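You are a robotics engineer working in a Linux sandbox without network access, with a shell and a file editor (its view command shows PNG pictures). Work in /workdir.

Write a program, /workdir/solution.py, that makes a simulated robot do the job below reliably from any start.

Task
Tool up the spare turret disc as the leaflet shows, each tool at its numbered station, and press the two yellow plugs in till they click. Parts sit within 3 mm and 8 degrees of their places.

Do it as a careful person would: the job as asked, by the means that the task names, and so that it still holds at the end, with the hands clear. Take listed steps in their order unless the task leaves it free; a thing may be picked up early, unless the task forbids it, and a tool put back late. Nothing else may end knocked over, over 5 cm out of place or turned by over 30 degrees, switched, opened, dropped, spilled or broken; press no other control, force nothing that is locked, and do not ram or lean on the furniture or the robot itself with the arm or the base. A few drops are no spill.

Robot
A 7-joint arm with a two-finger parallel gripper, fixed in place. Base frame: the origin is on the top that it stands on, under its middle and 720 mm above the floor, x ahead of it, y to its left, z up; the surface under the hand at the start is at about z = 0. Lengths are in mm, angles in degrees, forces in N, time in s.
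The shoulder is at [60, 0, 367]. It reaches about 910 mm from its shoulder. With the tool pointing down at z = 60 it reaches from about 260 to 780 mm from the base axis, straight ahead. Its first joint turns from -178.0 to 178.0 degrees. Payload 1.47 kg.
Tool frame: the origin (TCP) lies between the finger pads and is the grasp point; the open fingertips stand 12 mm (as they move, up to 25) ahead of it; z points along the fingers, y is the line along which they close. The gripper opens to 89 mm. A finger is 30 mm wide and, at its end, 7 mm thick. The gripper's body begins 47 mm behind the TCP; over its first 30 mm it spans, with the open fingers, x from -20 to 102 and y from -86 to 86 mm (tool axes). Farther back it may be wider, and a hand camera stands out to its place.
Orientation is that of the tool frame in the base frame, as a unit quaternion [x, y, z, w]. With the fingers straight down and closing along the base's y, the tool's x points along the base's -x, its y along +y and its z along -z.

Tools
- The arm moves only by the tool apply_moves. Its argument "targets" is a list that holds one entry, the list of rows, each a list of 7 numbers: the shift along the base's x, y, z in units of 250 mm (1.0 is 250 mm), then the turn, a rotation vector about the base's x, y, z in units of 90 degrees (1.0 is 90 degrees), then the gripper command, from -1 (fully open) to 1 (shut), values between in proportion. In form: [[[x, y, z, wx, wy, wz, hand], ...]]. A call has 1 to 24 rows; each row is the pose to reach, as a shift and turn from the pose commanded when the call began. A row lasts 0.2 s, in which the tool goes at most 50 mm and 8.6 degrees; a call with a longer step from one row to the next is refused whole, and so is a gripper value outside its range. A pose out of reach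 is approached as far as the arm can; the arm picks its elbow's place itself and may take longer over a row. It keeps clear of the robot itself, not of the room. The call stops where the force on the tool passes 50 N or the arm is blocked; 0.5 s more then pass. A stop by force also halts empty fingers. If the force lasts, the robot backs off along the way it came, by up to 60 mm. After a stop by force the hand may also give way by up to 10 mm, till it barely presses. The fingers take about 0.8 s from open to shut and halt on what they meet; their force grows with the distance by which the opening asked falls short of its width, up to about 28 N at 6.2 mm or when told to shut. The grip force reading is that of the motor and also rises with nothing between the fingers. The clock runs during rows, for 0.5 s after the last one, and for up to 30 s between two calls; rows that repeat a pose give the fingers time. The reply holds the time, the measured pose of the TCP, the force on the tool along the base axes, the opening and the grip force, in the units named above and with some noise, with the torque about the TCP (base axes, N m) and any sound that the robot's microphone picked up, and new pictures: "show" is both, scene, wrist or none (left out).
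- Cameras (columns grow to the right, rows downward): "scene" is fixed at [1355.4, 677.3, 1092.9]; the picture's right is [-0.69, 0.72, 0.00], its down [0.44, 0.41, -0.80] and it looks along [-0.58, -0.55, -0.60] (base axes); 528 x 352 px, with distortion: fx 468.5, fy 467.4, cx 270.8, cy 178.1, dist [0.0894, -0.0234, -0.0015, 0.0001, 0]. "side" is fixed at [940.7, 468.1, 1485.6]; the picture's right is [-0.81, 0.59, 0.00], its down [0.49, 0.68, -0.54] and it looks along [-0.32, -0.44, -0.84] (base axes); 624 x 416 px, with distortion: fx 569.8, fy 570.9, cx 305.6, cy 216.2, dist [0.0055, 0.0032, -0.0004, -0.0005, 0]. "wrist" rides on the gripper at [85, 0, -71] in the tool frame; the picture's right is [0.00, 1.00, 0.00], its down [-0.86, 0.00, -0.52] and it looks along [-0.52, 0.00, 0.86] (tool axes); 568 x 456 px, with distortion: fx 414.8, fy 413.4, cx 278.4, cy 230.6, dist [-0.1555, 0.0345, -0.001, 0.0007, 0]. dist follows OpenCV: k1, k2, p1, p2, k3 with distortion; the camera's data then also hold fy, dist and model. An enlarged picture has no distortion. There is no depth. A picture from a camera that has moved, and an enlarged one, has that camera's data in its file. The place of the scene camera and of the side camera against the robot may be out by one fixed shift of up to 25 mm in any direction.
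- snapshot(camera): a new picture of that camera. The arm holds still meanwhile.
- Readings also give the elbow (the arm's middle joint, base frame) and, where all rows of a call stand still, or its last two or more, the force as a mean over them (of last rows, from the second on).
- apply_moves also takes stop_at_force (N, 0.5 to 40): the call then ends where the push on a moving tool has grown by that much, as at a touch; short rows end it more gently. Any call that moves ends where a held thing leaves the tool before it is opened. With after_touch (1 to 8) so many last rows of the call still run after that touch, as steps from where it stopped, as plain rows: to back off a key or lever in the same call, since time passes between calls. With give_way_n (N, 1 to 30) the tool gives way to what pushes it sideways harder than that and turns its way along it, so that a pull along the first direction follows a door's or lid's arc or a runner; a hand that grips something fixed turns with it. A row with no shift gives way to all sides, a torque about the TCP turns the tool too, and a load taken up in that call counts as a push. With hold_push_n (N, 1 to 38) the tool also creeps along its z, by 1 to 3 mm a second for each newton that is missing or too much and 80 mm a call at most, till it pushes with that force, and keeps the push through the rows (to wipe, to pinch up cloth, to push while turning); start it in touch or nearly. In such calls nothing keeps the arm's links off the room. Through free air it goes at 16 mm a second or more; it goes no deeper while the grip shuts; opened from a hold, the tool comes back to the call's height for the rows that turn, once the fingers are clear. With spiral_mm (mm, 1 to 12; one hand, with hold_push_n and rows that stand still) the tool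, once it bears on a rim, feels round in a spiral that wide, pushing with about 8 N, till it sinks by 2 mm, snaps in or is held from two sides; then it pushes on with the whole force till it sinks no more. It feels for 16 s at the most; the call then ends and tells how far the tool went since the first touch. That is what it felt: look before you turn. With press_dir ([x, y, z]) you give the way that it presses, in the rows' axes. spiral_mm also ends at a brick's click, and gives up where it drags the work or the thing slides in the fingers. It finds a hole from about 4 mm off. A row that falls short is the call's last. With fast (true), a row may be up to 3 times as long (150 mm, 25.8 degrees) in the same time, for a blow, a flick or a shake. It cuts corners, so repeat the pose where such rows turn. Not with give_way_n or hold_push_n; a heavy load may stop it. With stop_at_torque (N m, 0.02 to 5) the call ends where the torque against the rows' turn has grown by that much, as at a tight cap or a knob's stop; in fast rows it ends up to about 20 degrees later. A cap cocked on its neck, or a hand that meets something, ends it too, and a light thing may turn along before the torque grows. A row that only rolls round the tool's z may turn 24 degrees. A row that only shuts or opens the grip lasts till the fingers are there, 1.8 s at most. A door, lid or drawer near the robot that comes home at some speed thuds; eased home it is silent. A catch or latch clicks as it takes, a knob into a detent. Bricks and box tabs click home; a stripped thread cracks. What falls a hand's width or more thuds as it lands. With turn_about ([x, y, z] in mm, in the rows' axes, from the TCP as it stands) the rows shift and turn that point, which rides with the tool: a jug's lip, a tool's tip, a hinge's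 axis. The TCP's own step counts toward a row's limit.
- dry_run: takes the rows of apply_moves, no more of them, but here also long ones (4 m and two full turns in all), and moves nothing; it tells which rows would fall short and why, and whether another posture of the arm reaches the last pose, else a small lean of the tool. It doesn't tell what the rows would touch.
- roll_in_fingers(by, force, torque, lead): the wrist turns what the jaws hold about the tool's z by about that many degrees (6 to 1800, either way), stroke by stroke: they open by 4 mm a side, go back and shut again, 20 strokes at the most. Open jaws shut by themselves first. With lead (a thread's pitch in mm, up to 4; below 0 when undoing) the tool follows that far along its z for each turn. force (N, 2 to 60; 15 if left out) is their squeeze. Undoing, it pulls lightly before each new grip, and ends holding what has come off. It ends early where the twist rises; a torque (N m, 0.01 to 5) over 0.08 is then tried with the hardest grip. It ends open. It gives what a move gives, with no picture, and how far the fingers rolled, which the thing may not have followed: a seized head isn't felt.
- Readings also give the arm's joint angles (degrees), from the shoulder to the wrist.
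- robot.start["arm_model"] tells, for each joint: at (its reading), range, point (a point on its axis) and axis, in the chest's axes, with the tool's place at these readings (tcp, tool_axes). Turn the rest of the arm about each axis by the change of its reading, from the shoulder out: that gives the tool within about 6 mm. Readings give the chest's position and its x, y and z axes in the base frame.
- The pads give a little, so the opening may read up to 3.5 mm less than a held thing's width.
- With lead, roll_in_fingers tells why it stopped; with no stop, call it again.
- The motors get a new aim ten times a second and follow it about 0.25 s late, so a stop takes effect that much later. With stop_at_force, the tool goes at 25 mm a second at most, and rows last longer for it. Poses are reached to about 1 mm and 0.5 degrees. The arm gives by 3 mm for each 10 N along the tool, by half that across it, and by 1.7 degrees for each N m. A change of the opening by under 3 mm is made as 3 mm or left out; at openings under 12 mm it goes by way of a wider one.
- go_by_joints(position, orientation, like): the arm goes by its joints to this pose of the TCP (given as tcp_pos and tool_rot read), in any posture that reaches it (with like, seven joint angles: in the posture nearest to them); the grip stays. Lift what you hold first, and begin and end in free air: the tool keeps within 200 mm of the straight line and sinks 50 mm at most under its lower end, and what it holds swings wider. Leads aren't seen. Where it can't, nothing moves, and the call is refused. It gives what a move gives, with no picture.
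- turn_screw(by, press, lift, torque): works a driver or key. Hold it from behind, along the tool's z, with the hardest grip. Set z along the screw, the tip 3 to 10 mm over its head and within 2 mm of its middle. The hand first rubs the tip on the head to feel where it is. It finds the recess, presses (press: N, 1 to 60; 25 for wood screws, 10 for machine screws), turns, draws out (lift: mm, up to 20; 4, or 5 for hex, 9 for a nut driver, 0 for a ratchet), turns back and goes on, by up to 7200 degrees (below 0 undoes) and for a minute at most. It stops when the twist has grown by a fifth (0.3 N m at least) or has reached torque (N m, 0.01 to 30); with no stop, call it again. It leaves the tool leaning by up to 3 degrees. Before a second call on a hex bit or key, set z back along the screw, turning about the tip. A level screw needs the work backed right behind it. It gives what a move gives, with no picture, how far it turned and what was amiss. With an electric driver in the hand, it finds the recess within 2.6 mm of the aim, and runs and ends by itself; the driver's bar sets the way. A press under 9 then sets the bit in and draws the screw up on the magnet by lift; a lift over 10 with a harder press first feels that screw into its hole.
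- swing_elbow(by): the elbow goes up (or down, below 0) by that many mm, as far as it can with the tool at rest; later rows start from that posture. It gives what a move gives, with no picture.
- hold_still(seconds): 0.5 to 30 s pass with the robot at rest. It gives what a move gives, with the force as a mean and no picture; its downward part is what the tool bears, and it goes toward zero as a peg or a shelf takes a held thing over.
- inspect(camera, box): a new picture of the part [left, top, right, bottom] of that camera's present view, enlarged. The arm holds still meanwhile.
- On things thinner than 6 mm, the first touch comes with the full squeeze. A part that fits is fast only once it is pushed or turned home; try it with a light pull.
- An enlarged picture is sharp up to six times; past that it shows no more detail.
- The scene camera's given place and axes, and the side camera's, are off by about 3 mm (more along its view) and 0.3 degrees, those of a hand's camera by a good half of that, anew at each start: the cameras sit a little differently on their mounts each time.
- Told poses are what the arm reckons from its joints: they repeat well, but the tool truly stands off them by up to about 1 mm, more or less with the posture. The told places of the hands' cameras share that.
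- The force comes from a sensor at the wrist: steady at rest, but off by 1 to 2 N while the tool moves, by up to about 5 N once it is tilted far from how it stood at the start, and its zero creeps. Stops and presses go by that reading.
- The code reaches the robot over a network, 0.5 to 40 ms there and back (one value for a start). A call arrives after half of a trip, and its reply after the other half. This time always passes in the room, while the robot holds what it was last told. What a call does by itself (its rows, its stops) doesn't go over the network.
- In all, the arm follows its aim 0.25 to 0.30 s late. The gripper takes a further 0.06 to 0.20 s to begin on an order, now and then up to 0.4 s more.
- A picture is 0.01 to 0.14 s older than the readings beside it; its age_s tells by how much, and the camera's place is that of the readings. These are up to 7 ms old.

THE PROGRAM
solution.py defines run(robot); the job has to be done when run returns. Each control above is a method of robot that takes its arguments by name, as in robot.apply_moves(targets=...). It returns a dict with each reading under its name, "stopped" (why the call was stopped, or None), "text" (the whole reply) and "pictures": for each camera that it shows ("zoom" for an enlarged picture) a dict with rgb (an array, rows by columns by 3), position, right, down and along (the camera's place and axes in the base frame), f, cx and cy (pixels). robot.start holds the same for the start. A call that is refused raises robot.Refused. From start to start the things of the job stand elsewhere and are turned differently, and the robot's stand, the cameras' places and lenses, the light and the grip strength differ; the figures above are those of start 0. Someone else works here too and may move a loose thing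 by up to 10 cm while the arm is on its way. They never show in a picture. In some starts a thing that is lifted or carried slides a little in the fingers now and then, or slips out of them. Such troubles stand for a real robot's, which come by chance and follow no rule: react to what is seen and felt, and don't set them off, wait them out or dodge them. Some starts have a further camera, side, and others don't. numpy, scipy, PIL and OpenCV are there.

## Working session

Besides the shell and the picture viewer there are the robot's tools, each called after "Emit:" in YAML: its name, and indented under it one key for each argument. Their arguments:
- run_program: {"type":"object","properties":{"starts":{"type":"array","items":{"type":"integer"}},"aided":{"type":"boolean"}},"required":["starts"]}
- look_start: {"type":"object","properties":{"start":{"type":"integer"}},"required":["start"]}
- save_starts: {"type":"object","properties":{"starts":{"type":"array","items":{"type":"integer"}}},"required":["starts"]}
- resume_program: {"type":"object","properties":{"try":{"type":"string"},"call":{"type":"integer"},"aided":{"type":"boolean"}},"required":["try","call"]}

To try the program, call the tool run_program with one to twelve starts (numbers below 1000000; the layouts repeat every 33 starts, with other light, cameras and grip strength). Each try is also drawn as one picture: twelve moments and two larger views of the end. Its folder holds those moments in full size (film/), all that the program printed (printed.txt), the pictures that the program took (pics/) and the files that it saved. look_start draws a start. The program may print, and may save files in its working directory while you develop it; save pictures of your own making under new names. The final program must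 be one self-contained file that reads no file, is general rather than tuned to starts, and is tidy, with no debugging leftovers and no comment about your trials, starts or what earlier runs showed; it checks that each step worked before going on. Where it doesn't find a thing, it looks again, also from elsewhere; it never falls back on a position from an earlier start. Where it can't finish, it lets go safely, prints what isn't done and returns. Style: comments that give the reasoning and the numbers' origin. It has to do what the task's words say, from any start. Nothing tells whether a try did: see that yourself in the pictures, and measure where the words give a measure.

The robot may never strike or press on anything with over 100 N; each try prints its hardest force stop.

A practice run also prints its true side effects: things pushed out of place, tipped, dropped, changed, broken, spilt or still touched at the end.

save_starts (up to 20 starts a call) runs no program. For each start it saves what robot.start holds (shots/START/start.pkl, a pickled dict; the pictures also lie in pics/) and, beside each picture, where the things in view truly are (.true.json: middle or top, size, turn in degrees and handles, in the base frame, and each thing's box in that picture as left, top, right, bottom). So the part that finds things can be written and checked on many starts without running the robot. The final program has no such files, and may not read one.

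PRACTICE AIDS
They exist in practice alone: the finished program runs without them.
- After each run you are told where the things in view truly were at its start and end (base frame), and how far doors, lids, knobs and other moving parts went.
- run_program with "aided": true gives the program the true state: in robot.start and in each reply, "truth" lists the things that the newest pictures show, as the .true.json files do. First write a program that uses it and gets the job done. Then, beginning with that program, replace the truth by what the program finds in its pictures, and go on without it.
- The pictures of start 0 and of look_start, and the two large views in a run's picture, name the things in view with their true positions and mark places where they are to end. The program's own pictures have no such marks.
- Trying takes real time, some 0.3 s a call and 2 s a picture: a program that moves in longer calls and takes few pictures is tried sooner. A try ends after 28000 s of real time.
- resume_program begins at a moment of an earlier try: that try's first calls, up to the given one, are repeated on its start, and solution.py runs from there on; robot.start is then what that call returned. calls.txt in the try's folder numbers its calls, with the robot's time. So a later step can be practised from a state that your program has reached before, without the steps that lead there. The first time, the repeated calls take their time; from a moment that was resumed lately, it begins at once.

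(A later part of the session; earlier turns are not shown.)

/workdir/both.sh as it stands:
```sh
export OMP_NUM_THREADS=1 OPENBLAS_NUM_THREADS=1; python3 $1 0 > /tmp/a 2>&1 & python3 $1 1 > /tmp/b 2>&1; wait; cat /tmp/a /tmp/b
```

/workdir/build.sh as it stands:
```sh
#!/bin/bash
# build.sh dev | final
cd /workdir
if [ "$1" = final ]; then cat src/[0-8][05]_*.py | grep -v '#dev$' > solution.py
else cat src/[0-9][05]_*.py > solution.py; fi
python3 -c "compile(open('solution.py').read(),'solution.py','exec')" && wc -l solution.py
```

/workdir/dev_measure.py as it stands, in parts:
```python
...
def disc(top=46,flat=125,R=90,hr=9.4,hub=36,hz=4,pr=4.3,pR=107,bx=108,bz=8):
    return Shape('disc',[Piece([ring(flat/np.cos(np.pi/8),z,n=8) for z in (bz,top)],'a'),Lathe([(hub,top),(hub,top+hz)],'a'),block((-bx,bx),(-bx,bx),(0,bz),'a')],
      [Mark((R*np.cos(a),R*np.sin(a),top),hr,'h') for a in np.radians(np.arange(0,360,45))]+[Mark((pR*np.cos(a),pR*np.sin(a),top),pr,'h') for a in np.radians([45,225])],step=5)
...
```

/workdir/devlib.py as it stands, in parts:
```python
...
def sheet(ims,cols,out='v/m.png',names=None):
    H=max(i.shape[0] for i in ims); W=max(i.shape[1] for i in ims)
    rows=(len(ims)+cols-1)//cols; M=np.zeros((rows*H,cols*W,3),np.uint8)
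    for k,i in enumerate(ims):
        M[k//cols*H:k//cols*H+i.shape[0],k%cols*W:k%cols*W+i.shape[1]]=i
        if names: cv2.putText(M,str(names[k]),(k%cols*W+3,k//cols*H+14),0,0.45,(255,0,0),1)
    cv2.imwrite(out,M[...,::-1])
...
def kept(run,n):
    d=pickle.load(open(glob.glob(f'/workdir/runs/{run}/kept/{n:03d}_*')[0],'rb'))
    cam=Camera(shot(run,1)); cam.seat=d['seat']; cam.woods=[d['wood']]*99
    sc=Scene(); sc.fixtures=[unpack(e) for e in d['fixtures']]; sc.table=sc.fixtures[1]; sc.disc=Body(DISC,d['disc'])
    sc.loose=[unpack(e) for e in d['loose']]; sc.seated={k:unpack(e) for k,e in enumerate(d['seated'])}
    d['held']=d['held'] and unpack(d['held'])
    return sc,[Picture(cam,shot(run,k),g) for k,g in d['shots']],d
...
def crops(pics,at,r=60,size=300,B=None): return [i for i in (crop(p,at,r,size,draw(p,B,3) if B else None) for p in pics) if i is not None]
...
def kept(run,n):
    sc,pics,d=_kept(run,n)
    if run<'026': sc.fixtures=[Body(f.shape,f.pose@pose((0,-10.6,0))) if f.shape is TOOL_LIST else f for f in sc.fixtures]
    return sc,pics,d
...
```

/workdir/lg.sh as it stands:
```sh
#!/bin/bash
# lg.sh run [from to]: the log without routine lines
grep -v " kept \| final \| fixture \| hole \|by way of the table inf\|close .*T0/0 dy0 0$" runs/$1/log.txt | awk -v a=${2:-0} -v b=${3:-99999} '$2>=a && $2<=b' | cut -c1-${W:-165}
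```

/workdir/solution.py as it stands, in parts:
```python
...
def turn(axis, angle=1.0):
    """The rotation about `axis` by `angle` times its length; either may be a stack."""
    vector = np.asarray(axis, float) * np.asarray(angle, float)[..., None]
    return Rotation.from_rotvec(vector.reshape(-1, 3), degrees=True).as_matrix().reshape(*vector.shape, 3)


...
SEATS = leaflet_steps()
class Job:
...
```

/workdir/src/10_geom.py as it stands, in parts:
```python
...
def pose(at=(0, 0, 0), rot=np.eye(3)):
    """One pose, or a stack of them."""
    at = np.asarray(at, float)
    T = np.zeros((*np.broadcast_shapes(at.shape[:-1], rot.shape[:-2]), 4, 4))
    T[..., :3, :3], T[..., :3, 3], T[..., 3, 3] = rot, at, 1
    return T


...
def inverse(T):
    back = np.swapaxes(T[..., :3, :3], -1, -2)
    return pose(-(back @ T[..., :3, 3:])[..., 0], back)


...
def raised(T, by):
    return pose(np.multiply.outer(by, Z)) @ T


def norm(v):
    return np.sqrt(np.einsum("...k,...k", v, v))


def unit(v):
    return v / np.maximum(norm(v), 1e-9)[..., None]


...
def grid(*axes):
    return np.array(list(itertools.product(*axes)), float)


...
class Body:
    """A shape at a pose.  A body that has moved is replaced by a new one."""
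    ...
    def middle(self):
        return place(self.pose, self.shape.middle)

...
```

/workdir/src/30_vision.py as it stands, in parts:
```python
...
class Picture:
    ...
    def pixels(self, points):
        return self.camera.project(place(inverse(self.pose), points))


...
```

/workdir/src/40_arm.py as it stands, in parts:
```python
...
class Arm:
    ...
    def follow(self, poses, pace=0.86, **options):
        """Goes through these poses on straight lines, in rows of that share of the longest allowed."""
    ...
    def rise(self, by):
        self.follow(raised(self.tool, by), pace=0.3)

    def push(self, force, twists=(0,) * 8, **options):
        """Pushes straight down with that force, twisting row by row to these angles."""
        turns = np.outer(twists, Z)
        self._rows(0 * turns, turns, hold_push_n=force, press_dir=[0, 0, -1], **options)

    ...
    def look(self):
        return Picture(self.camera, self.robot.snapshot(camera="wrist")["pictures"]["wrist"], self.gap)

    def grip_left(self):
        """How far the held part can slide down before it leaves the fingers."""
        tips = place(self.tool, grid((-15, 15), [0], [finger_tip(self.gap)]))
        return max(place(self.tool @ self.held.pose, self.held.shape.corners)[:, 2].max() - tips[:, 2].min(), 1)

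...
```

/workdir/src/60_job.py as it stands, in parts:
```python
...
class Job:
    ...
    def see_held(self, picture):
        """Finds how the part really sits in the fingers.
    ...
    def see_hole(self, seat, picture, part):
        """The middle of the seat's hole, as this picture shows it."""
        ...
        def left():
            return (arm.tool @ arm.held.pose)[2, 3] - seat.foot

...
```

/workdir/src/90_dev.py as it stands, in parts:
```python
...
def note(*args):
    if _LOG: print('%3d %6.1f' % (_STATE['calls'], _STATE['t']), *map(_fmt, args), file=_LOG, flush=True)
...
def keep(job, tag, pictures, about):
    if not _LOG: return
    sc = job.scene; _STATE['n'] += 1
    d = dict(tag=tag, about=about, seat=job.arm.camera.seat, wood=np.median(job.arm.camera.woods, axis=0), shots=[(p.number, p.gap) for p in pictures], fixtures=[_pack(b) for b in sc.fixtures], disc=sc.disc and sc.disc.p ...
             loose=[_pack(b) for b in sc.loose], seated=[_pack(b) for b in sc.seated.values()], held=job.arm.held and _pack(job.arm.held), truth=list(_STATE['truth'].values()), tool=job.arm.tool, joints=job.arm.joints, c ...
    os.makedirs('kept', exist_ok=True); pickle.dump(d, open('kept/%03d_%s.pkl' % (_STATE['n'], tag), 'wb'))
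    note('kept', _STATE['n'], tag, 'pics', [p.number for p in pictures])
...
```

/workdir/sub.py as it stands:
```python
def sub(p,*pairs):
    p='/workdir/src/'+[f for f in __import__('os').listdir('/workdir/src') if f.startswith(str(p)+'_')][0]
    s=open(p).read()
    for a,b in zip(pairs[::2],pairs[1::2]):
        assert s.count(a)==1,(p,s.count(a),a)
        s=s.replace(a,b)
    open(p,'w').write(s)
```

```bash
cd /workdir && python3 - <<'E'
from sub import sub
sub(60, '''    def see_held(self, picture):
        """Finds how the part really sits in the fingers.

        One picture hardly shows a shift along its line of sight.  So the fit is free only in what the
        part's weight can do to it: a slide downward, and a swing between the pads.
        """
''','''    def see_held(self, picture, may_have_slid=True):
        """Finds how the part really sits in the fingers.

        One picture hardly shows a shift along its line of sight.  So the fit is free only in what the
        part's weight can do to it: a slide downward, and a swing between the pads.
        """
''',
'''        for down, angle in grid(np.arange(0, arm.grip_left(), 4), (0, -6, 6, -13, 13, -22, 22, -33, 33)):
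''','''        downs = np.arange(0, arm.grip_left(), 4) if may_have_slid else [0]
        for down, angle in grid(downs, (0, -6, 6, -13, 13, -22, 22, -33, 33)):
''',
'''            # Only a clearly better match shows that it has moved; a real slide makes it 1.5 to 3 times as good.
            handicap = 1.27 + (down + abs(angle)) / 250 if fits else 1
''','''            # Only a clearly better match shows that it has moved; a real slide makes it 1.5 to 3 times as good.
            # A slide and a swing that together leave the foot where it was in the picture prove nothing.
            unseen = down > 4 and norm(np.diff(picture.pixels(np.array([expected, part.pose])[:, :3, 3]), axis=0)) < 5
            handicap = 1.27 + (down + abs(angle)) / 250 + unseen if fits else 1
''',
'''        for _ in range(4):
            for above in (10, 5):
                picture = arm.look()
                keep(self, "held", [picture], goal[:3, 3]) #dev
                goal[:2, 3] = self.see_hole(seat, picture, self.see_held(picture))
''','''        touched = False
        for _ in range(4):
            for above in (10, 5):
                picture = arm.look()
                keep(self, "held", [picture], goal[:3, 3]) #dev
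                goal[:2, 3] = self.see_hole(seat, picture, self.see_held(picture, not touched))
''',
'''            if left() > seat.depth + 3:
                # It has met the rim sooner than it should: it hangs that much lower than it seemed to.
                arm.held = Body(seat.kind, inverse(arm.tool) @ raised(arm.tool @ arm.held.pose, seat.depth - left()))
            elif left() > seat.depth - 4:
                arm.push(8, spiral_mm=4)
                note("left after spiral", left()) #dev
            if left() < seat.depth - 4:
                break
            arm.rise(20)
''','''            touched = bool(arm.stopped)
            if touched and abs(left() - seat.depth) < 4:
                arm.push(4, spiral_mm=4)
                note("left after spiral", left()) #dev
            # A plug stops 5 mm short till it is pressed, a square holder 8 mm till its pin goes in.
            if left() < 9 or arm.is_in_hole():
                break
            if touched:  # it stands on the rim, which tells how low it really hangs
                arm.held = Body(seat.kind, inverse(arm.tool) @ raised(arm.tool @ arm.held.pose, seat.depth - 1 - left()))
            arm.rise(20)
''')
sub(40, '''    def set_gap(self, gap):
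''','''    def is_in_hole(self):
        """Whether the held part is stopped on both sides.  It is moved along the pads' normal, for it can't swing that way."""
        start, aside = self.tool, unit(self.tool[:3, 1] * [1, 1, 0])
        stops = []
        for way in (5, -5):
            self.follow(pose(way * aside) @ start, pace=0.025, stop_at_force=3)
            stops.append(self.stopped)
            note("feel", (self.tool - start)[:3, 3] @ aside, bool(self.stopped)) #dev
        self.follow(start)
        return all(stops)

    def set_gap(self, gap):
''')
E
time SEL=bad bash both.sh t17.py | grep -v "^189"
```

```text
Traceback (most recent call last):
  File "/workdir/t17.py", line 32, in <module>
    exp,b,t,dt,_=run_case(run,n); T.append(dt)
                 ~~~~~~~~^^^^^^^
  File "/workdir/t17.py", line 25, in run_case
    t=time.time(); b=Job.see_held(j,pics[0]); t=time.time()-t
                     ~~~~~~~~~~~~^^^^^^^^^^^
  File "/workdir/src/60_job.py", line 295, in see_held
    note("held", first, "choice", np.argmax([f[0] for f in fits]), max(f[0] for f in fits) / fits[0][0], "moved", part.middle - middle, rotation_vector((part.pose @ inverse(expected))[:3, :3]) @ axis, "ERR", truth_error(part)) #dev
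                                  ~~~~~~~~~^^^^^^^^^^^^^^^^^^^^^^
ValueError: setting an array element with a sequence. The requested array has an inhomogeneous shape after 1 dimensions. The detected shape was (81,) + inhomogeneous part.
Traceback (most recent call last):
  File "/workdir/t17.py", line 32, in <module>
    exp,b,t,dt,_=run_case(run,n); T.append(dt)
                 ~~~~~~~~^^^^^^^
  File "/workdir/t17.py", line 25, in run_case
    t=time.time(); b=Job.see_held(j,pics[0]); t=time.time()-t
                     ~~~~~~~~~~~~^^^^^^^^^^^
  File "/workdir/src/60_job.py", line 295, in see_held
    note("held", first, "choice", np.argmax([f[0] for f in fits]), max(f[0] for f in fits) / fits[0][0], "moved", part.middle - middle, rotation_vector((part.pose @ inverse(expected))[:3, :3]) @ axis, "ERR", truth_error(part)) #dev
                                  ~~~~~~~~~^^^^^^^^^^^^^^^^^^^^^^
ValueError: setting an array element with a sequence. The requested array has an inhomogeneous shape after 1 dimensions. The detected shape was (54,) + inhomogeneous part.
real	0m1.233s
user	0m2.070s
sys	0m0.252s
```

```bash
cd /workdir && python3 - <<'E'
from sub import sub
sub(60, '''            unseen = down > 4 and norm(np.diff(picture.pixels(np.array([expected, part.pose])[:, :3, 3]), axis=0)) < 5
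''','''            unseen = down > 4 and norm(picture.pixels(part.pose[:3, 3]) - picture.pixels(expected[:3, 3])) < 5
''')
E
time SEL=bad bash both.sh t17.py | grep -v "^189"
./build.sh dev; cat >> solution.py <<'E'

# experiment: aim 7 mm off at the first go for some seats; feel every part in its hole
_see_hole = Job.see_hole; _N = Counter()
def _off_hole(self, seat, picture, part):
    _N[seat] += 1
    off = turn(Z, 77 * SEATS.index(seat))[:2, 0] * 7 * (_N[seat] <= 2 and (seat.station in (1, 3) or seat.station in (2, 4)))
    return _see_hole(self, seat, picture, part) + off
Job.see_hole = _off_hole
_let_go = Job.let_go
def _feel_let_go(self, gap):
    if self.arm.held and norm((self.arm.tool[:3, 3] - self.scene.disc.middle)[:2]) < 130: note("in hole?", self.arm.held.shape.name, self.arm.is_in_hole())
    _let_go(self, gap)
Job.let_go = _feel_let_go
E
```

```text
023_start7    85 thread t m0.33 before [1.0 -0.3 23.6] T0  after [0.4 0.0 2.4] T0  true T0 
024_start15   33 round ho m0.26 before [-0.1 0.4 6.4] T0  after [-0.1 0.9 0.1] T0  true T1 
025_start32   19 square h m0.54 before [2.5 2.3 1.0] T0  after [1.2 1.3 -0.3] T0  true T4 
025_start32   89 thread t m0.52 before [-0.0 0.8 18.8] T0  after [0.1 1.2 1.4] T1  true T0 
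025_start5     4 plug     m0.68 before [-0.3 1.9 3.3] T0  after [-0.4 2.0 1.4] T0  true T0 
027_start39    9 plug     m0.34 before [0.2 -0.4 4.4] T0  after [0.0 -0.2 0.2] T0  true T0 
027_start43   14 square h m0.25 before [-1.0 0.3 6.3] T0  after [-1.8 1.1 0.2] T2  true T3 
027_start43   82 thread t m0.31 before [-0.7 0.4 29.6] T0  after [-1.4 1.1 -1.1] T0  true T0 
time 0.5025465362950375 0.9346935749053955
023_start2    34 round ho m0.25 before [0.8 -1.0 4.1] T0  after [0.8 -0.1 -0.2] T0  true T0 
024_start15   80 counters m0.52 before [-0.1 0.7 3.0] T0  after [0.1 0.5 1.8] T1  true T0 
024_start16   30 round ho m0.64 before [0.2 1.2 3.4] T0  after [-0.1 1.3 0.7] T0  true T1 
024_start18   97 thread t m0.32 before [6.0 -4.0 36.9] T0  after [-1.9 0.4 0.7] T12  true T13 
024_start23   29 round ho m0.15 before [-0.2 -1.4 6.2] T0  after [-0.2 -1.4 -0.3] T0  true T0 
024_start24   44 round ho m0.16 before [14.4 4.0 -2.3] T0  after [10.2 2.9 -14.6] T6  true T37 BAD
025_start31   25 square h m0.57 before [-1.1 0.2 1.6] T90  after [-1.6 -0.9 -1.0] T85  true T91 BAD
025_start31   84 counters m0.41 before [-0.6 1.0 0.5] T0  after [-2.1 3.5 -0.6] T5  true T2 BAD
025_start31   97 spot dri m0.43 before [-1.2 -0.2 24.3] T0  after [-1.0 0.0 0.2] T1  true T1 
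025_start32   79 spot dri m0.31 before [4.5 6.0 31.4] T0  after [4.3 6.1 31.8] T1  true T14 BAD
time 0.5025103827740284 1.085204839706421
2153 solution.py
real	0m57.079s
user	1m51.708s
sys	0m0.875s
```

Emit:
run_program:
  starts: [44,47]
  aided: true

```text
start 44: the program ran to its end; ended at 1212 s after 681 calls; force stops 1, the hardest at 50 N; side effects: none; picture: runs/028_start44/film.png
truly, at the start (base frame, mm): round tool holder middle [540.0, -102.0, 32.0], turned -20.0 degrees; brass reducing sleeve middle [113.0, -283.0, 19.0], turned -45.0 degrees; spot drill middle [57.0, -236.0, 45.0], turned -180.0 degrees; round tool holder middle [492.0, -13.0, 32.0], turned -132.0 degrees; brass reducing sleeve middle [266.0, -60.0, 19.0], turned -90.0 degrees; twist drill middle [169.0, -236.0, 66.0], turned -180.0 degrees; round tool holder middle [592.0, -416.0, 32.0], turned -57.0 degrees; brass reducing sleeve middle [44.0, -402.0, 19.0], turned 144.0 degrees; countersink middle [254.0, -393.0, 44.0], turned -35.0 degrees; round tool holder middle [518.0, -331.0, 32.0], turned -84.0 degrees; brass reducing sleeve middle [-33.0, -416.0, 19.0], turned -157.0 degrees; thread tap middle [113.0, -236.0, 56.0], turned 180.0 degrees; square turning holder middle [335.0, -75.0, 33.0], turned -101.0 degrees; square turning holder middle [753.0, -62.0, 33.0], turned 92.0 degrees; yellow blanking plug middle [668.0, -240.0, 39.0], turned -180.0 degrees; yellow blanking plug middle [734.0, -240.0, 39.0], turned -180.0 degrees
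truly, at the end (base frame, mm): round tool holder middle [440.0, -230.0, 52.0], turned 13.0 degrees; brass reducing sleeve middle [260.0, -229.0, 77.0], turned -67.0 degrees; spot drill middle [351.0, -141.0, 96.0], turned -92.0 degrees; round tool holder middle [350.0, -320.0, 52.0], turned -157.0 degrees; brass reducing sleeve middle [349.0, -320.0, 77.0], turned -91.0 degrees; twist drill middle [260.0, -229.0, 117.0], turned 45.0 degrees; round tool holder middle [260.0, -230.0, 52.0], turned -97.0 degrees; brass reducing sleeve middle [440.0, -230.0, 77.0], turned -155.0 degrees; countersink middle [349.0, -320.0, 100.0], turned -19.0 degrees; round tool holder middle [350.0, -140.0, 52.0], turned -77.0 degrees; brass reducing sleeve middle [350.0, -140.0, 77.0], turned -87.0 degrees; thread tap middle [440.0, -230.0, 107.0], turned -75.0 degrees; square turning holder middle [424.0, -304.0, 53.0], turned -45.0 degrees; square turning holder middle [276.0, -155.0, 53.0], turned 135.0 degrees; yellow blanking plug middle [286.0, -294.0, 53.0], turned 63.0 degrees; yellow blanking plug middle [414.0, -166.0, 53.0], turned 112.0 degrees
plug at station 4: the arm did not get there (None)
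spot drill at station 1: the hand can't get at the spot drill
twist drill at station 3: the hand met something on its way down to the twist drill
The disc is tooled up.

start 47: the program ran to its end; ended at 1267 s after 692 calls; force stops 0; side effects: none; picture: runs/028_start47/film.png
truly, at the start (base frame, mm): round tool holder middle [331.0, 340.0, 32.0], turned -69.0 degrees; brass reducing sleeve middle [298.0, -172.0, 19.0], turned -113.0 degrees; spot drill middle [172.0, -162.0, 45.0], turned -135.0 degrees; round tool holder middle [461.0, 169.0, 36.0], turned -120.0 degrees; brass reducing sleeve middle [247.0, -249.0, 19.0], turned -121.0 degrees; twist drill middle [251.0, -83.0, 66.0], turned -135.0 degrees; round tool holder middle [345.0, 250.0, 32.0], turned 43.0 degrees; brass reducing sleeve middle [177.0, 83.0, 19.0], turned 104.0 degrees; countersink middle [441.0, -98.0, 44.0], turned 41.0 degrees; round tool holder middle [745.0, 358.0, 32.0], turned 121.0 degrees; brass reducing sleeve middle [134.0, -322.0, 19.0], turned 151.0 degrees; thread tap middle [211.0, -122.0, 56.0], turned -135.0 degrees; square turning holder middle [591.0, 30.0, 33.0], turned -127.0 degrees; square turning holder middle [498.0, 436.0, 33.0], turned 143.0 degrees; yellow blanking plug middle [607.0, 267.0, 39.0], turned -135.0 degrees; yellow blanking plug middle [653.0, 314.0, 39.0], turned -135.0 degrees
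truly, at the end (base frame, mm): round tool holder middle [311.0, -14.0, 52.0], turned 22.0 degrees; brass reducing sleeve middle [439.0, 114.0, 77.0], turned -60.0 degrees; spot drill middle [312.0, 113.0, 96.0], turned -32.0 degrees; round tool holder middle [439.0, -14.0, 52.0], turned -130.0 degrees; brass reducing sleeve middle [439.0, -14.0, 77.0], turned -70.0 degrees; twist drill middle [251.0, -83.0, 66.0], turned -135.0 degrees; round tool holder middle [311.0, 113.0, 52.0], turned 33.0 degrees; brass reducing sleeve middle [312.0, 113.0, 77.0], turned 91.0 degrees; countersink middle [439.0, -14.0, 100.0], turned 54.0 degrees; round tool holder middle [439.0, 113.0, 52.0], turned 150.0 degrees; brass reducing sleeve middle [131.0, 4.0, 13.0], turned -102.0 degrees; thread tap middle [439.0, 114.0, 107.0], turned -47.0 degrees; square turning holder middle [270.0, 49.0, 53.0], turned 180.0 degrees; square turning holder middle [480.0, 49.0, 53.0], turned 0.0 degrees; yellow blanking plug middle [375.0, -40.0, 54.0], turned -164.0 degrees; yellow blanking plug middle [375.0, 140.0, 53.0], turned -140.0 degrees
Not done: sleeve at station 3, twist drill at station 3
```

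```bash
cd /workdir && for r in 028_start44 028_start47; do echo == $r; grep -E "====|left|feel|in hole|TROUBLE|heard|after |claimed" runs/$r/log.txt | grep -v kept | awk '{$2=""; print}' | sed 's/ at station / /; s/ round \[.*//; s/ yellow\[.*//; s/ square\[.*//; s/ brass \[.*//' | cut -c1-70 | tr '\n' '|' | sed 's/|\([0-9]*\)  ====/\n\1 ====/g; s/|[0-9]*  /| /g' | cut -c1-520; echo; done
```

```text
== 028_start44
32  ==== plug 4| left 13.94| left after spiral 13.34| feel 1.06 True| feel 0.77 True| feel 0.57 True| feel 0.57 True| in hole? plug True| after False 0.49 546.34
68 ==== plug 4| left 34.00| feel 0.85 True| feel -2.83 True| feel 2.90 True| feel -5.44 False| in hole? plug False| TROUBLE the arm did not get there (None)
99 ==== plug 8
123 ==== plug 8| left 11.40| left after spiral 8.81| feel 0.16 True| feel 0.11 True| in hole? plug True| .. heard: snap| after True 0.90 508.31
150 ==== square holder 2| left 29.09| left after spiral -1.02| feel 0.21 True| feel -0.35 True| in hole? square holder True| after True 0.89 1891.51
173 ==== square holder 6| left -0.44| feel 0.07 True| feel -0.21 True| in hole? square holder True| after True 0.90 1837.05
196 ==== round holder 5| left -0.28| feel 0.45 True| feel 0.00 True| in hole? round holder True| after True 0.87 1505.57
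219 ==== round holder 1| left 29.92| left after spiral 30.02| feel 0.34 True| feel 0.27 True| left after twist 30.32| left after twist 30.11| feel 2.44 True| feel -4.84 False| in hole? round holder False| after False 0.57 1434.32
251 ==== round holder 1| .. stops so far: 1, the hardest at 50 N stopped in row 13: the fo| left 0.21| feel 0.26 True| feel -0.46 True| in hole? round holder True| after True 0.83 1425.37
272 ==== round holder 7| left -0.12| feel 0.02 True| feel -0.34 True| in hole? round holder True| after True 0.86 1464.56
294 ==== round holder 3| left 29.81| left after spiral 0.31| feel 0.15 True| feel -0.58 True| in hole? round holder True| after True 0.77 1472.64
317 ==== sleeve 5| left 5.81| feel 1.35 True| feel -0.37 True| in hole? sleeve True| after False 0.76 406.42| claimed sleeve 5
343 ==== sleeve 1| left 25.67| left after spiral 4.07| feel 0.64 True| feel 0.56 True| in hole? sleeve True| after False 0.80 377.14| claimed sleeve 1
369 ==== sleeve 7| left 6.57| feel 0.94 True| feel -0.40 True| in hole? sleeve True| after False 0.79 408.93| claimed sleeve 7
394 ==== sleeve 3| left 25.49| left after spiral 25.41| feel 1.77 True| feel 1.77 True| left after twist 25.17| left after twist 25.05| feel 0.71 True| feel -4.67 False| in hole? sleeve False| after False -0.99 354.90
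426 ==== sleeve 3| left 14.41| feel 0.82 True| feel -1.10 True| feel 1.31 True| feel -1.25 True| in hole? sleeve True| after False 0.00 0.00| claimed sleeve 3
458 ==== countersink 5| left -0.24| feel 1.49 True| feel 1.06 True| in hole? countersink True| after True 0.68 468.26
480 ==== spot drill 1| TROUBLE the hand can't get at the spot drill
485 ==== spot drill 1| left 40.59 spot d[351.0, -147.0, 144.0] y-91 T1| left after spiral 4.50| feel 1.07 True| feel -1.07 True| in hole? spot drill True| after False 0.73 236.27 spot d[351.0, -141.0, 96.0] y-92 T0| claimed spot drill 1
513 ==== thread tap 7| left 0.15| feel 1.04 True| feel 0.20 True| in hole? thread tap True| after True 0.82 452.27
536 ==== twist drill 3| left 40.61| left after spiral 40.31| feel 3.04 True| feel 1.77 True| left after twist 40.31| left after twist 40.31| feel 0.42 True| feel -4.53 False| in hole? twist drill False| after False -0.07 165.37
570 ==== twist drill 3| TROUBLE the hand met something on its way down to the twist drill
578 ==== twist drill 3| .. heard: thud stops so far: 1, the hardest at 50 N
607 ==== twist drill 3| left -3.27| feel 3.30 True| feel -1.10 True| in hole? twist drill True| after False 0.70 144.25| claimed twist drill 3
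646 ==== plug 4| left 15.25| left after spiral 6.86| feel 0.27 True| feel -0.32 True| in hole? plug True| .. heard: snap stops so far: 1, the hardest at 50 N| after True 0.98 544.20|

== 028_start47
33  ==== plug 4| left 13.59| left after spiral 7.40| feel -0.30 True| feel -0.40 True| in hole? plug True| .. heard: snap| after True 0.93 532.88
61 ==== plug 8| left 11.47| left after spiral 8.37| feel -0.10 True| feel -0.10 True| in hole? plug True| .. heard: snap| after True 0.91 497.10
89 ==== square holder 2| left 28.72| left after spiral -0.77| feel 0.30 True| feel -0.20 True| in hole? square holder True| after False 0.90 1952.01| claimed square holder 2
117 ==== square holder 6| left -0.79| feel 0.10 True| feel 0.00 True| in hole? square holder True| after True 0.87 1758.79
140 ==== round holder 5| left 0.72| feel 0.43 True| feel -0.12 True| in hole? round holder True| after False 0.84 1425.85| claimed round holder 5
166 ==== round holder 1| left 29.38| left after spiral 29.38| feel -0.24 True| feel -1.34 True| left after twist 29.38| left after twist 29.38| feel 1.91 True| feel -5.19 False| in hole? round holder False| after False 0.76 1443.40
198 ==== round holder 1| left 27.06| left after spiral -0.24| feel 0.05 True| feel -0.48 True| in hole? round holder True| after True 0.86 1451.36
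220 ==== round holder 7| left 4.50| feel -0.14 True| feel -0.81 True| in hole? round holder True| after False 0.79 1377.49| claimed round holder 7
246 ==== round holder 3| left 29.46| left after spiral 29.36| feel 4.05 True| feel 4.32 True| left after twist 29.16| left after twist 29.06| feel 2.07 True| feel -0.89 True| in hole? round holder True| after False -0.94 1480.26
278 ==== round holder 3
303 ==== round holder 3| left 27.18| left after spiral 0.09| feel 0.04 True| feel -0.63 True| in hole? round holder True| after False 0.65 1213.18| claimed round holder 3
331 ==== sleeve 5| left 7.36| feel 0.40 True| feel -0.70 True| in hole? sleeve True| after False 0.87 355.42| claimed sleeve 5
356 ==== sleeve 1| left 25.37| left after spiral 25.08| feel 4.27 True| feel 4.04 True| left after twist 25.06| left after twist 25.06| feel 0.85 True| feel 0.70 True| in hole? sleeve True| after False -1.00 393.53
387 ==== sleeve 1| left 8.95| feel 0.14 True| feel -0.09 True| in hole? sleeve True| after False 0.86 366.11| claimed sleeve 1
414 ==== sleeve 7| left 7.61| feel 0.51 True| feel -1.14 True| in hole? sleeve True| after False 0.82 405.21| claimed sleeve 7
440 ==== sleeve 3
478 ==== sleeve 3
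517 ==== sleeve 3
517 ==== countersink 5| left -0.54| feel 0.10 True| feel -0.60 True| in hole? countersink True| after True 0.80 509.84
539 ==== spot drill 1| left 40.77 spot d[313.0, 106.0, 145.0] y-30 T0| left after spiral 40.67| feel 4.19 False| feel -2.67 True| left 2.73 spot d[310.0, 113.0, 147.0] y-30 T2| feel 0.83 True| feel -1.65 True| in hole? spot drill True| after False 0.73 254.92 spot d[312.0, 113.0, 96.0] y-32 T0| claimed spot drill 1
575 ==== thread tap 7| left 1.78| feel 1.18 True| feel -1.17 True| in hole? thread tap True| after False 0.87 515.02| claimed thread tap 7
609 ==== sleeve 3
647 ==== sleeve 3
685 ==== sleeve 3|
```

```bash
cd /workdir && W=210 ./lg.sh 028_start44 52 125
```

```text
 36   78.0     close plug [ 668 -240   39] e[-0.1 1.0 0.7] T0/0 dy0 (1060.11 0.89 0.74)
 36   78.0 direct 1.51
 36   78.0 grasp 18 [0.0 0.0 46.2] lean 0.00 0.00 gap 36.00 36.00 short 0.00 [-21 56 0 77 0 48 4] [-52 15 -0 149 -0 16 -7]
 38   83.8 hover [0.2 -0.7 0.0] 0.76 0.94 591.60 yellow[668.0, -240.0, 39.0] y-180 T0
 40   88.8 gap 17.60 [-0.2 -0.0 -0.6]
 43   93.3 held (0.67 (0.45 608.29)) choice 0 1.00 moved [-0.0 0.1 -0.9] -0.00 ERR [-0.7 0.6 0.1] T0/0
 45   94.7 held (0.67 (0.34 463.40)) choice 0 1.00 moved [0.0 -0.1 0.0] 0.17 ERR [-0.6 -0.1 0.4] T0/0
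 46   95.7 aim [0.3 -0.1] short 0.00 
 47   97.2 left 13.94 yellow[294.0, -293.0, 77.0] y161 T0
 48  114.1   .. the tool went since the first touch: [-1.1, -0.6, -0.6]
 48  114.1 left after spiral 13.34
 49  115.3 feel 1.06 True
 50  116.2 feel 0.77 True
 52  118.3 feel 0.57 True
 53  119.2 feel 0.57 True
 54  120.2 in hole? plug True
```

```bash
cd /workdir && cat lg.sh; awk '$1>=54 && $1<=125' runs/028_start44/log.txt | grep -v " kept \| hole \[" | cut -c1-190; awk '$1>=92 && $1<=99' runs/028_start44/moves.txt | cut -c1-200
```

```text
#!/bin/bash
# lg.sh run [from to]: the log without routine lines
grep -v " kept \| final \| fixture \| hole \|by way of the table inf\|close .*T0/0 dy0 0$" runs/$1/log.txt | awk -v a=${2:-0} -v b=${3:-99999} '$2>=a && $2<=b' | cut -c1-${W:-165}
 54  120.2 in hole? plug True
 59  128.4 pressed 9.34 0
 60  130.6 pressed 9.04 0
 61  132.7 pressed 8.84 0
 64  135.7 after False 0.49 546.34 yellow[280.0, -293.0, 61.0] y154 T32
 68  139.9     close plug [ 280 -293   61] e[-1.3 0.1 3.4] T11/32 dy0 (1015.06 0.81 0.32)
 68  139.9 ==== plug at station 4
 72  148.3     close MISSING plug [280.0, -293.0, 61.0] T32
 76  155.7     close plug [ 734 -240   39] e[0.3 0.5 1.1] T0/0 dy0 (1137.14 0.93 0.55)
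 76  155.7 direct 1.66
 76  155.7 grasp 18 [-3.3 -0.0 46.0] lean 7.50 7.50 gap 36.00 36.00 short 0.00 [-20 64 0 64 0 45 -2] [-56 14 4 156 3 3 -10]
 78  159.0 hover [0.3 -0.3 0.0] 0.74 0.94 622.40 yellow[734.0, -240.0, 39.0] y-180 T0
 80  163.9 gap 18.00 [-0.4 0.0 0.4]
 85  170.5 held (0.66 (0.48 579.97)) choice 0 1.00 moved [0.2 -0.4 -0.5] 2.09 ERR [-0.9 0.5 0.5] T1/3
 87  171.9 held (0.52 (0.45 538.26)) choice 0 1.00 moved [0.7 -0.4 0.2] 1.90 ERR [8.7 -0.2 26.4] T3/32 [-1.3 0.8 0.4] T3/11
 88  173.2 aim [2.5 -2.5] short 0.00 stopped in row 1: the force on the tool changed by as much as was asked; the commanded pose now lies on the row's line, as far along as the tool got
 89  174.3 left 34.00 yellow[280.0, -293.0, 61.0] y150 T32 yellow[290.0, -294.0, 87.0] y156 T11
 90  175.5 feel 0.85 True
 91  177.1 feel -2.83 True
 93  179.5 feel 2.90 True
 94  181.5 feel -5.44 False
 95  182.5 in hole? plug False
 98  186.4 TROUBLE the arm did not get there (None)
 99  187.9 ==== plug at station 8
123  214.8     search plug [ 281 -292   61] e[5.4 -1.1 -8.0] T0/28 dy0 0
123  214.8     search EXTRA spot drill [676.8 -532.2 33.3] T148 (922.04 0.63 0.49)
123  214.8 ==== plug at station 8
 92  178.1 2 [-2.0 -2.0 0.5] [-0.1 -0.5 -0.1]  -> [285.2, -291.8, 116.9] [1.6, -0.6, 1.7] 18.0 [-58 6 6 156 4 11 -11]
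 93  179.5 5 [-3.5 -3.5 0.0] [0.0 0.0 0.0] {'stop_at_force': 3} -> [283.2, -293.9, 117.7] [2.0, -0.8, 2.8] 18.0 [-58 6 6 156 4 11 -12] stopped in row 5: the force on the tool changed by as much as was
 94  181.5 7 [5.5 5.6 -0.8] [0.0 0.1 -0.0] {'stop_at_force': 3} -> [288.3, -287.2, 115.8] [-0.2, -0.4, 0.2] 18.0 [-57 6 6 156 3 11 -9]
 95  182.5 2 [-3.1 -4.6 1.1] [-0.0 -0.1 -0.0]  -> [285.4, -291.7, 117.2] [1.0, -0.7, 0.6] 18.0 [-58 6 6 156 4 11 -11]
 96  183.6 1 [0.0 0.0 0.0] [0.0 0.0 0.0]  -> [285.4, -291.7, 117.1] [0.0, -0.3, -0.1] 35.5 [-58 6 6 156 4 11 -11]
 97  185.2 5 [0.0 0.0 75.0] [0.0 0.0 0.0]  -> [285.3, -291.6, 192.4] [-0.2, -0.4, -0.2] 35.5 [-57 -10 5 155 4 28 -11]
 98  186.4 3 [1.1 -1.5 -73.1] [4.8 5.3 0.2]  -> [290.3, -298.5, 127.4] [0.7, -1.6, 16.6] 0.0 [-57 6 5 149 -1 24 -7]
 99  187.9 5 [0.0 0.0 50.0] [-0.0 -0.0 -0.0]  -> [286.6, -293.2, 168.7] [0.0, -0.4, -0.2] 0.0 [-57 -2 4 149 0 33 -8]
```

```bash
cd /workdir && awk '$1>=480 && $1<=486 || $1>=562 && $1<=646' runs/028_start44/log.txt | grep -v " hole \[" | cut -c1-190
```

```text
480  873.3 kept 89 after pics [138]
480  873.3 after True 0.68 468.26 round [350.0, -320.0, 52.0] y-157 T0 brass [349.0, -320.0, 77.0] y-91 T0 counte[349.0, -320.0, 100.0] y-19 T0
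480  873.3 ==== spot drill at station 1
484  877.9 kept 90 close pics [139, 140]
484  877.9     close EXTRA spot drill [675.6 -532.4 33.7] T149 (916.36 0.75 0.40)
484  877.9 direct inf
484  877.9 by way of the table inf inf
484  877.9 by way of the table inf inf
484  877.9 by way of the table inf inf
484  877.9 shove None
484  877.9 TROUBLE the hand can't get at the spot drill
485  885.6 ==== spot drill at station 1
562 1032.1 feel -4.53 False
563 1033.0 in hole? twist drill False
566 1035.8 kept 106 after pics [160]
566 1035.8 after False -0.07 165.37 brass [261.0, -230.0, 77.0] y-62 T0 twist [263.0, -222.0, 157.0] y-165 T0 round [260.0, -230.0, 52.0] y-97 T0
570 1040.1 kept 107 close pics [161, 162]
570 1040.1     close sleeve [ 261 -230   77] e[-1.0 0.5 0.0] T0/0 dy0 0
570 1040.1     close MISSING twist drill [263.0, -222.0, 157.0] T0
570 1040.1     close round holder [ 260 -230   52] e[-0.0 0.5 0.0] T0/0 dy0 0
570 1040.1     close EXTRA twist drill [262.5 -221.7 116.0] T0 (890.21 0.79 0.63)
570 1040.1 ==== twist drill at station 3
574 1046.5 kept 108 close pics [163, 164]
574 1046.5     close sleeve [ 261 -230   77] e[-1.0 0.5 0.0] T0/0 dy0 0
574 1046.5     close MISSING twist drill [263.0, -222.0, 157.0] T0
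574 1046.5     close round holder [ 260 -230   52] e[-0.0 0.5 0.0] T0/0 dy0 0
574 1046.5     close EXTRA twist drill [262.3 -221.8 118.2] T0 (611.48 0.76 0.66)
574 1046.5 direct 0.84
574 1046.5 grasp 12 [-0.7 0.0 77.0] lean 7.50 7.50 gap 30.00 30.00 short 0.00 [-47 -3 0 157 -1 34 -4] [-49 -2 0 156 -1 33 -3]
576 1050.5 kept 109 hover pics [165]
576 1050.5 hover [-0.1 0.4 0.0] 0.66 0.72 239.27 brass [261.0, -230.0, 77.0] y-62 T0 twist [263.0, -222.0, 157.0] y-165 T0 round [260.0, -230.0, 52.0] y-97 T0
577 1053.2   .. stops so far: 1, the hardest at 50 N stopped in row 2: the force on the tool changed by as much as was asked; the commanded pose now lies on the row's line, as far along as t
577 1053.2 TROUBLE the hand met something on its way down to the twist drill
578 1054.8 ==== twist drill at station 3
579 1055.8   .. heard: thud stops so far: 1, the hardest at 50 N
583 1060.0 kept 110 close pics [166, 167]
583 1060.0     close sleeve [ 261 -230   77] e[-1.0 0.5 0.0] T0/0 dy0 0
583 1060.0     close MISSING twist drill [263.0, -222.0, 157.0] T0
583 1060.0     close round holder [ 260 -230   52] e[-0.0 0.5 0.0] T0/0 dy0 0
607 1087.4 kept 111 search pics [168, 169, 170, 171, 172, 173, 174, 175, 176, 177, 178, 179]
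607 1087.4     search MISSING twist drill [263.0, -222.0, 157.0] T0
607 1087.4     search plug [ 281 -292   61] e[5.4 -1.1 -8.0] T0/28 dy0 0
607 1087.4     search EXTRA spot drill [676.2 -531.2 34.1] T150 (980.04 0.70 0.51)
607 1087.4 ==== twist drill at station 3
611 1096.1 kept 112 close pics [180, 181]
611 1096.1     close twist drill [ 225 -412    6] e[-0.7 0.5 -0.7] T91/90 dy0 (2061.79 0.79 0.68)
611 1096.1 direct 4.61
611 1096.1 grasp 12 [25.6 0.0 64.7] lean 31.15 60.00 gap 30.00 30.00 short 4.22 [-97 39 17 123 34 35 -139] [-71 39 4 110 18 89 14]
613 1098.8 kept 113 hover pics [182]
613 1098.8 hover [0.6 -0.0 0.0] 0.75 0.79 1356.66 twist [225.0, -412.0, 6.0] y116 T90
615 1103.9 gap 12.00 [-0.1 0.0 0.1]
620 1111.8 kept 114 held pics [183]
620 1111.8 held (0.80 (0.00 0.00)) choice 0 1.00 moved [0.0 0.1 0.1] -0.61 ERR [-0.5 1.4 0.2] T0/1
622 1113.9 kept 115 held pics [184]
622 1113.9 held (0.77 (0.00 0.00)) choice 36 1.20 moved [-0.1 0.1 -16.0] -0.08 ERR [-0.8 1.3 -15.5] T0/0
623 1116.0 aim [-0.1 0.5] short 0.00 
624 1120.0 left -3.27 brass [261.0, -230.0, 77.0] y-62 T0 twist [261.0, -229.0, 167.0] y49 T0 round [260.0, -230.0, 52.0] y-97 T0
625 1121.7   .. stops so far: 1, the hardest at 50 N stopped in row 5: the force on the tool changed by as much as was asked; the commanded pose now lies on the row's line, as far along as t
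625 1121.7 feel 3.30 True
626 1123.5   .. stops so far: 1, the hardest at 50 N stopped in row 6: the force on the tool changed by as much as was asked; the commanded pose now lies on the row's line, as far along as t
626 1123.5 feel -1.10 True
627 1124.5 in hole? twist drill True
630 1127.4 kept 116 after pics [185]
630 1127.4 after False 0.70 144.25 brass [260.0, -229.0, 77.0] y-67 T0 twist [260.0, -229.0, 117.0] y45 T0 round [260.0, -230.0, 52.0] y-97 T0
635 1135.0 kept 117 close pics [186, 187]
635 1135.0 claimed twist drill at station 3
635 1135.0     close sleeve [ 260 -229   77] e[-0.0 -0.5 0.0] T0/0 dy0 0
635 1135.0     close twist drill [ 260 -229  117] e[-0.0 -0.5 -0.5] T0/0 dy0 0
635 1135.0     close round holder [ 260 -230   52] e[-0.0 0.5 0.0] T0/0 dy0 0
641 1145.8 kept 118 final pics [188, 189, 190]
641 1145.8 final plug at station 4 0.13 yellow[281.0, -292.0, 61.0] y163 T28
646 1151.3 kept 119 close pics [191, 192]
646 1151.3     close plug [ 281 -292   61] e[-0.5 1.4 0.3] T23/28 dy0 (887.30 0.81 0.57)
646 1151.3 final plug at station 8 0.94 yellow[414.0, -166.0, 53.0] y112 T0
646 1151.3 final square holder at station 2 0.84 square[276.0, -155.0, 53.0] y135 T0
646 1151.3 final square holder at station 6 0.89 square[424.0, -304.0, 53.0] y-45 T0
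646 1151.3 final round holder at station 5 0.78 round [350.0, -320.0, 52.0] y-157 T0 brass [349.0, -320.0, 77.0] y-91 T0 counte[349.0, -320.0, 100.0] y-19 T0
646 1151.3 final round holder at station 1 0.77 spot d[351.0, -141.0, 96.0] y-92 T0 round [350.0, -140.0, 52.0] y-77 T0 brass [350.0, -140.0, 77.0] y-87 T0
646 1151.3 final round holder at station 7 0.76 round [440.0, -230.0, 52.0] y13 T0 brass [440.0, -230.0, 77.0] y-155 T0 thread[440.0, -230.0, 107.0] y-75 T0
646 1151.3 final round holder at station 3 0.83 brass [260.0, -229.0, 77.0] y-67 T0 twist [260.0, -229.0, 117.0] y45 T0 round [260.0, -230.0, 52.0] y-97 T0
646 1151.3 final sleeve at station 5 0.46 round [350.0, -320.0, 52.0] y-157 T0 brass [349.0, -320.0, 77.0] y-91 T0 counte[349.0, -320.0, 100.0] y-19 T0
646 1151.3 final sleeve at station 1 0.72 spot d[351.0, -141.0, 96.0] y-92 T0 round [350.0, -140.0, 52.0] y-77 T0 brass [350.0, -140.0, 77.0] y-87 T0
646 1151.3 final sleeve at station 7 0.80 round [440.0, -230.0, 52.0] y13 T0 brass [440.0, -230.0, 77.0] y-155 T0 thread[440.0, -230.0, 107.0] y-75 T0
646 1151.3 final sleeve at station 3 0.62 brass [260.0, -229.0, 77.0] y-67 T0 twist [260.0, -229.0, 117.0] y45 T0 round [260.0, -230.0, 52.0] y-97 T0
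646 1151.3 final countersink at station 5 0.81 round [350.0, -320.0, 52.0] y-157 T0 brass [349.0, -320.0, 77.0] y-91 T0 counte[349.0, -320.0, 100.0] y-19 T0
646 1151.3 final spot drill at station 1 0.87 spot d[351.0, -141.0, 96.0] y-92 T0 round [350.0, -140.0, 52.0] y-77 T0 brass [350.0, -140.0, 77.0] y-87 T0
646 1151.3 final thread tap at station 7 0.69 round [440.0, -230.0, 52.0] y13 T0 brass [440.0, -230.0, 77.0] y-155 T0 thread[440.0, -230.0, 107.0] y-75 T0
646 1151.3 final twist drill at station 3 0.61 brass [260.0, -229.0, 77.0] y-67 T0 twist [260.0, -229.0, 117.0] y45 T0 round [260.0, -230.0, 52.0] y-97 T0
646 1151.3 ==== plug at station 4
```

```bash
cd /workdir && cat > t31.py <<'E'
from devlib import *
ims=[]
for n in (8,9):
    f=[x for x in sorted(glob.glob('runs/028_start44/kept/*close*'))]
for n,at in ((7,(280,-293,61)),(8,(280,-293,61)),(90,(676,-532,33))):
    sc,pics,d=kept('028_start44',n); print(n,d['tag'],[(b.shape.name,b.middle.round()) for b in sc.loose if norm(b.middle-at)<50])
    ims+=crops(pics,at,60,300,[b for b in sc.loose if norm(b.middle-at)<50])
sheet(ims,3)
E
python3 t31.py
```

```text
7 close [('plug', array([ 286., -293.,   53.]))]
8 close [('plug', array([ 279., -293.,   64.]))]
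90 close [('spot drill', array([ 677., -532.,   33.]))]
```

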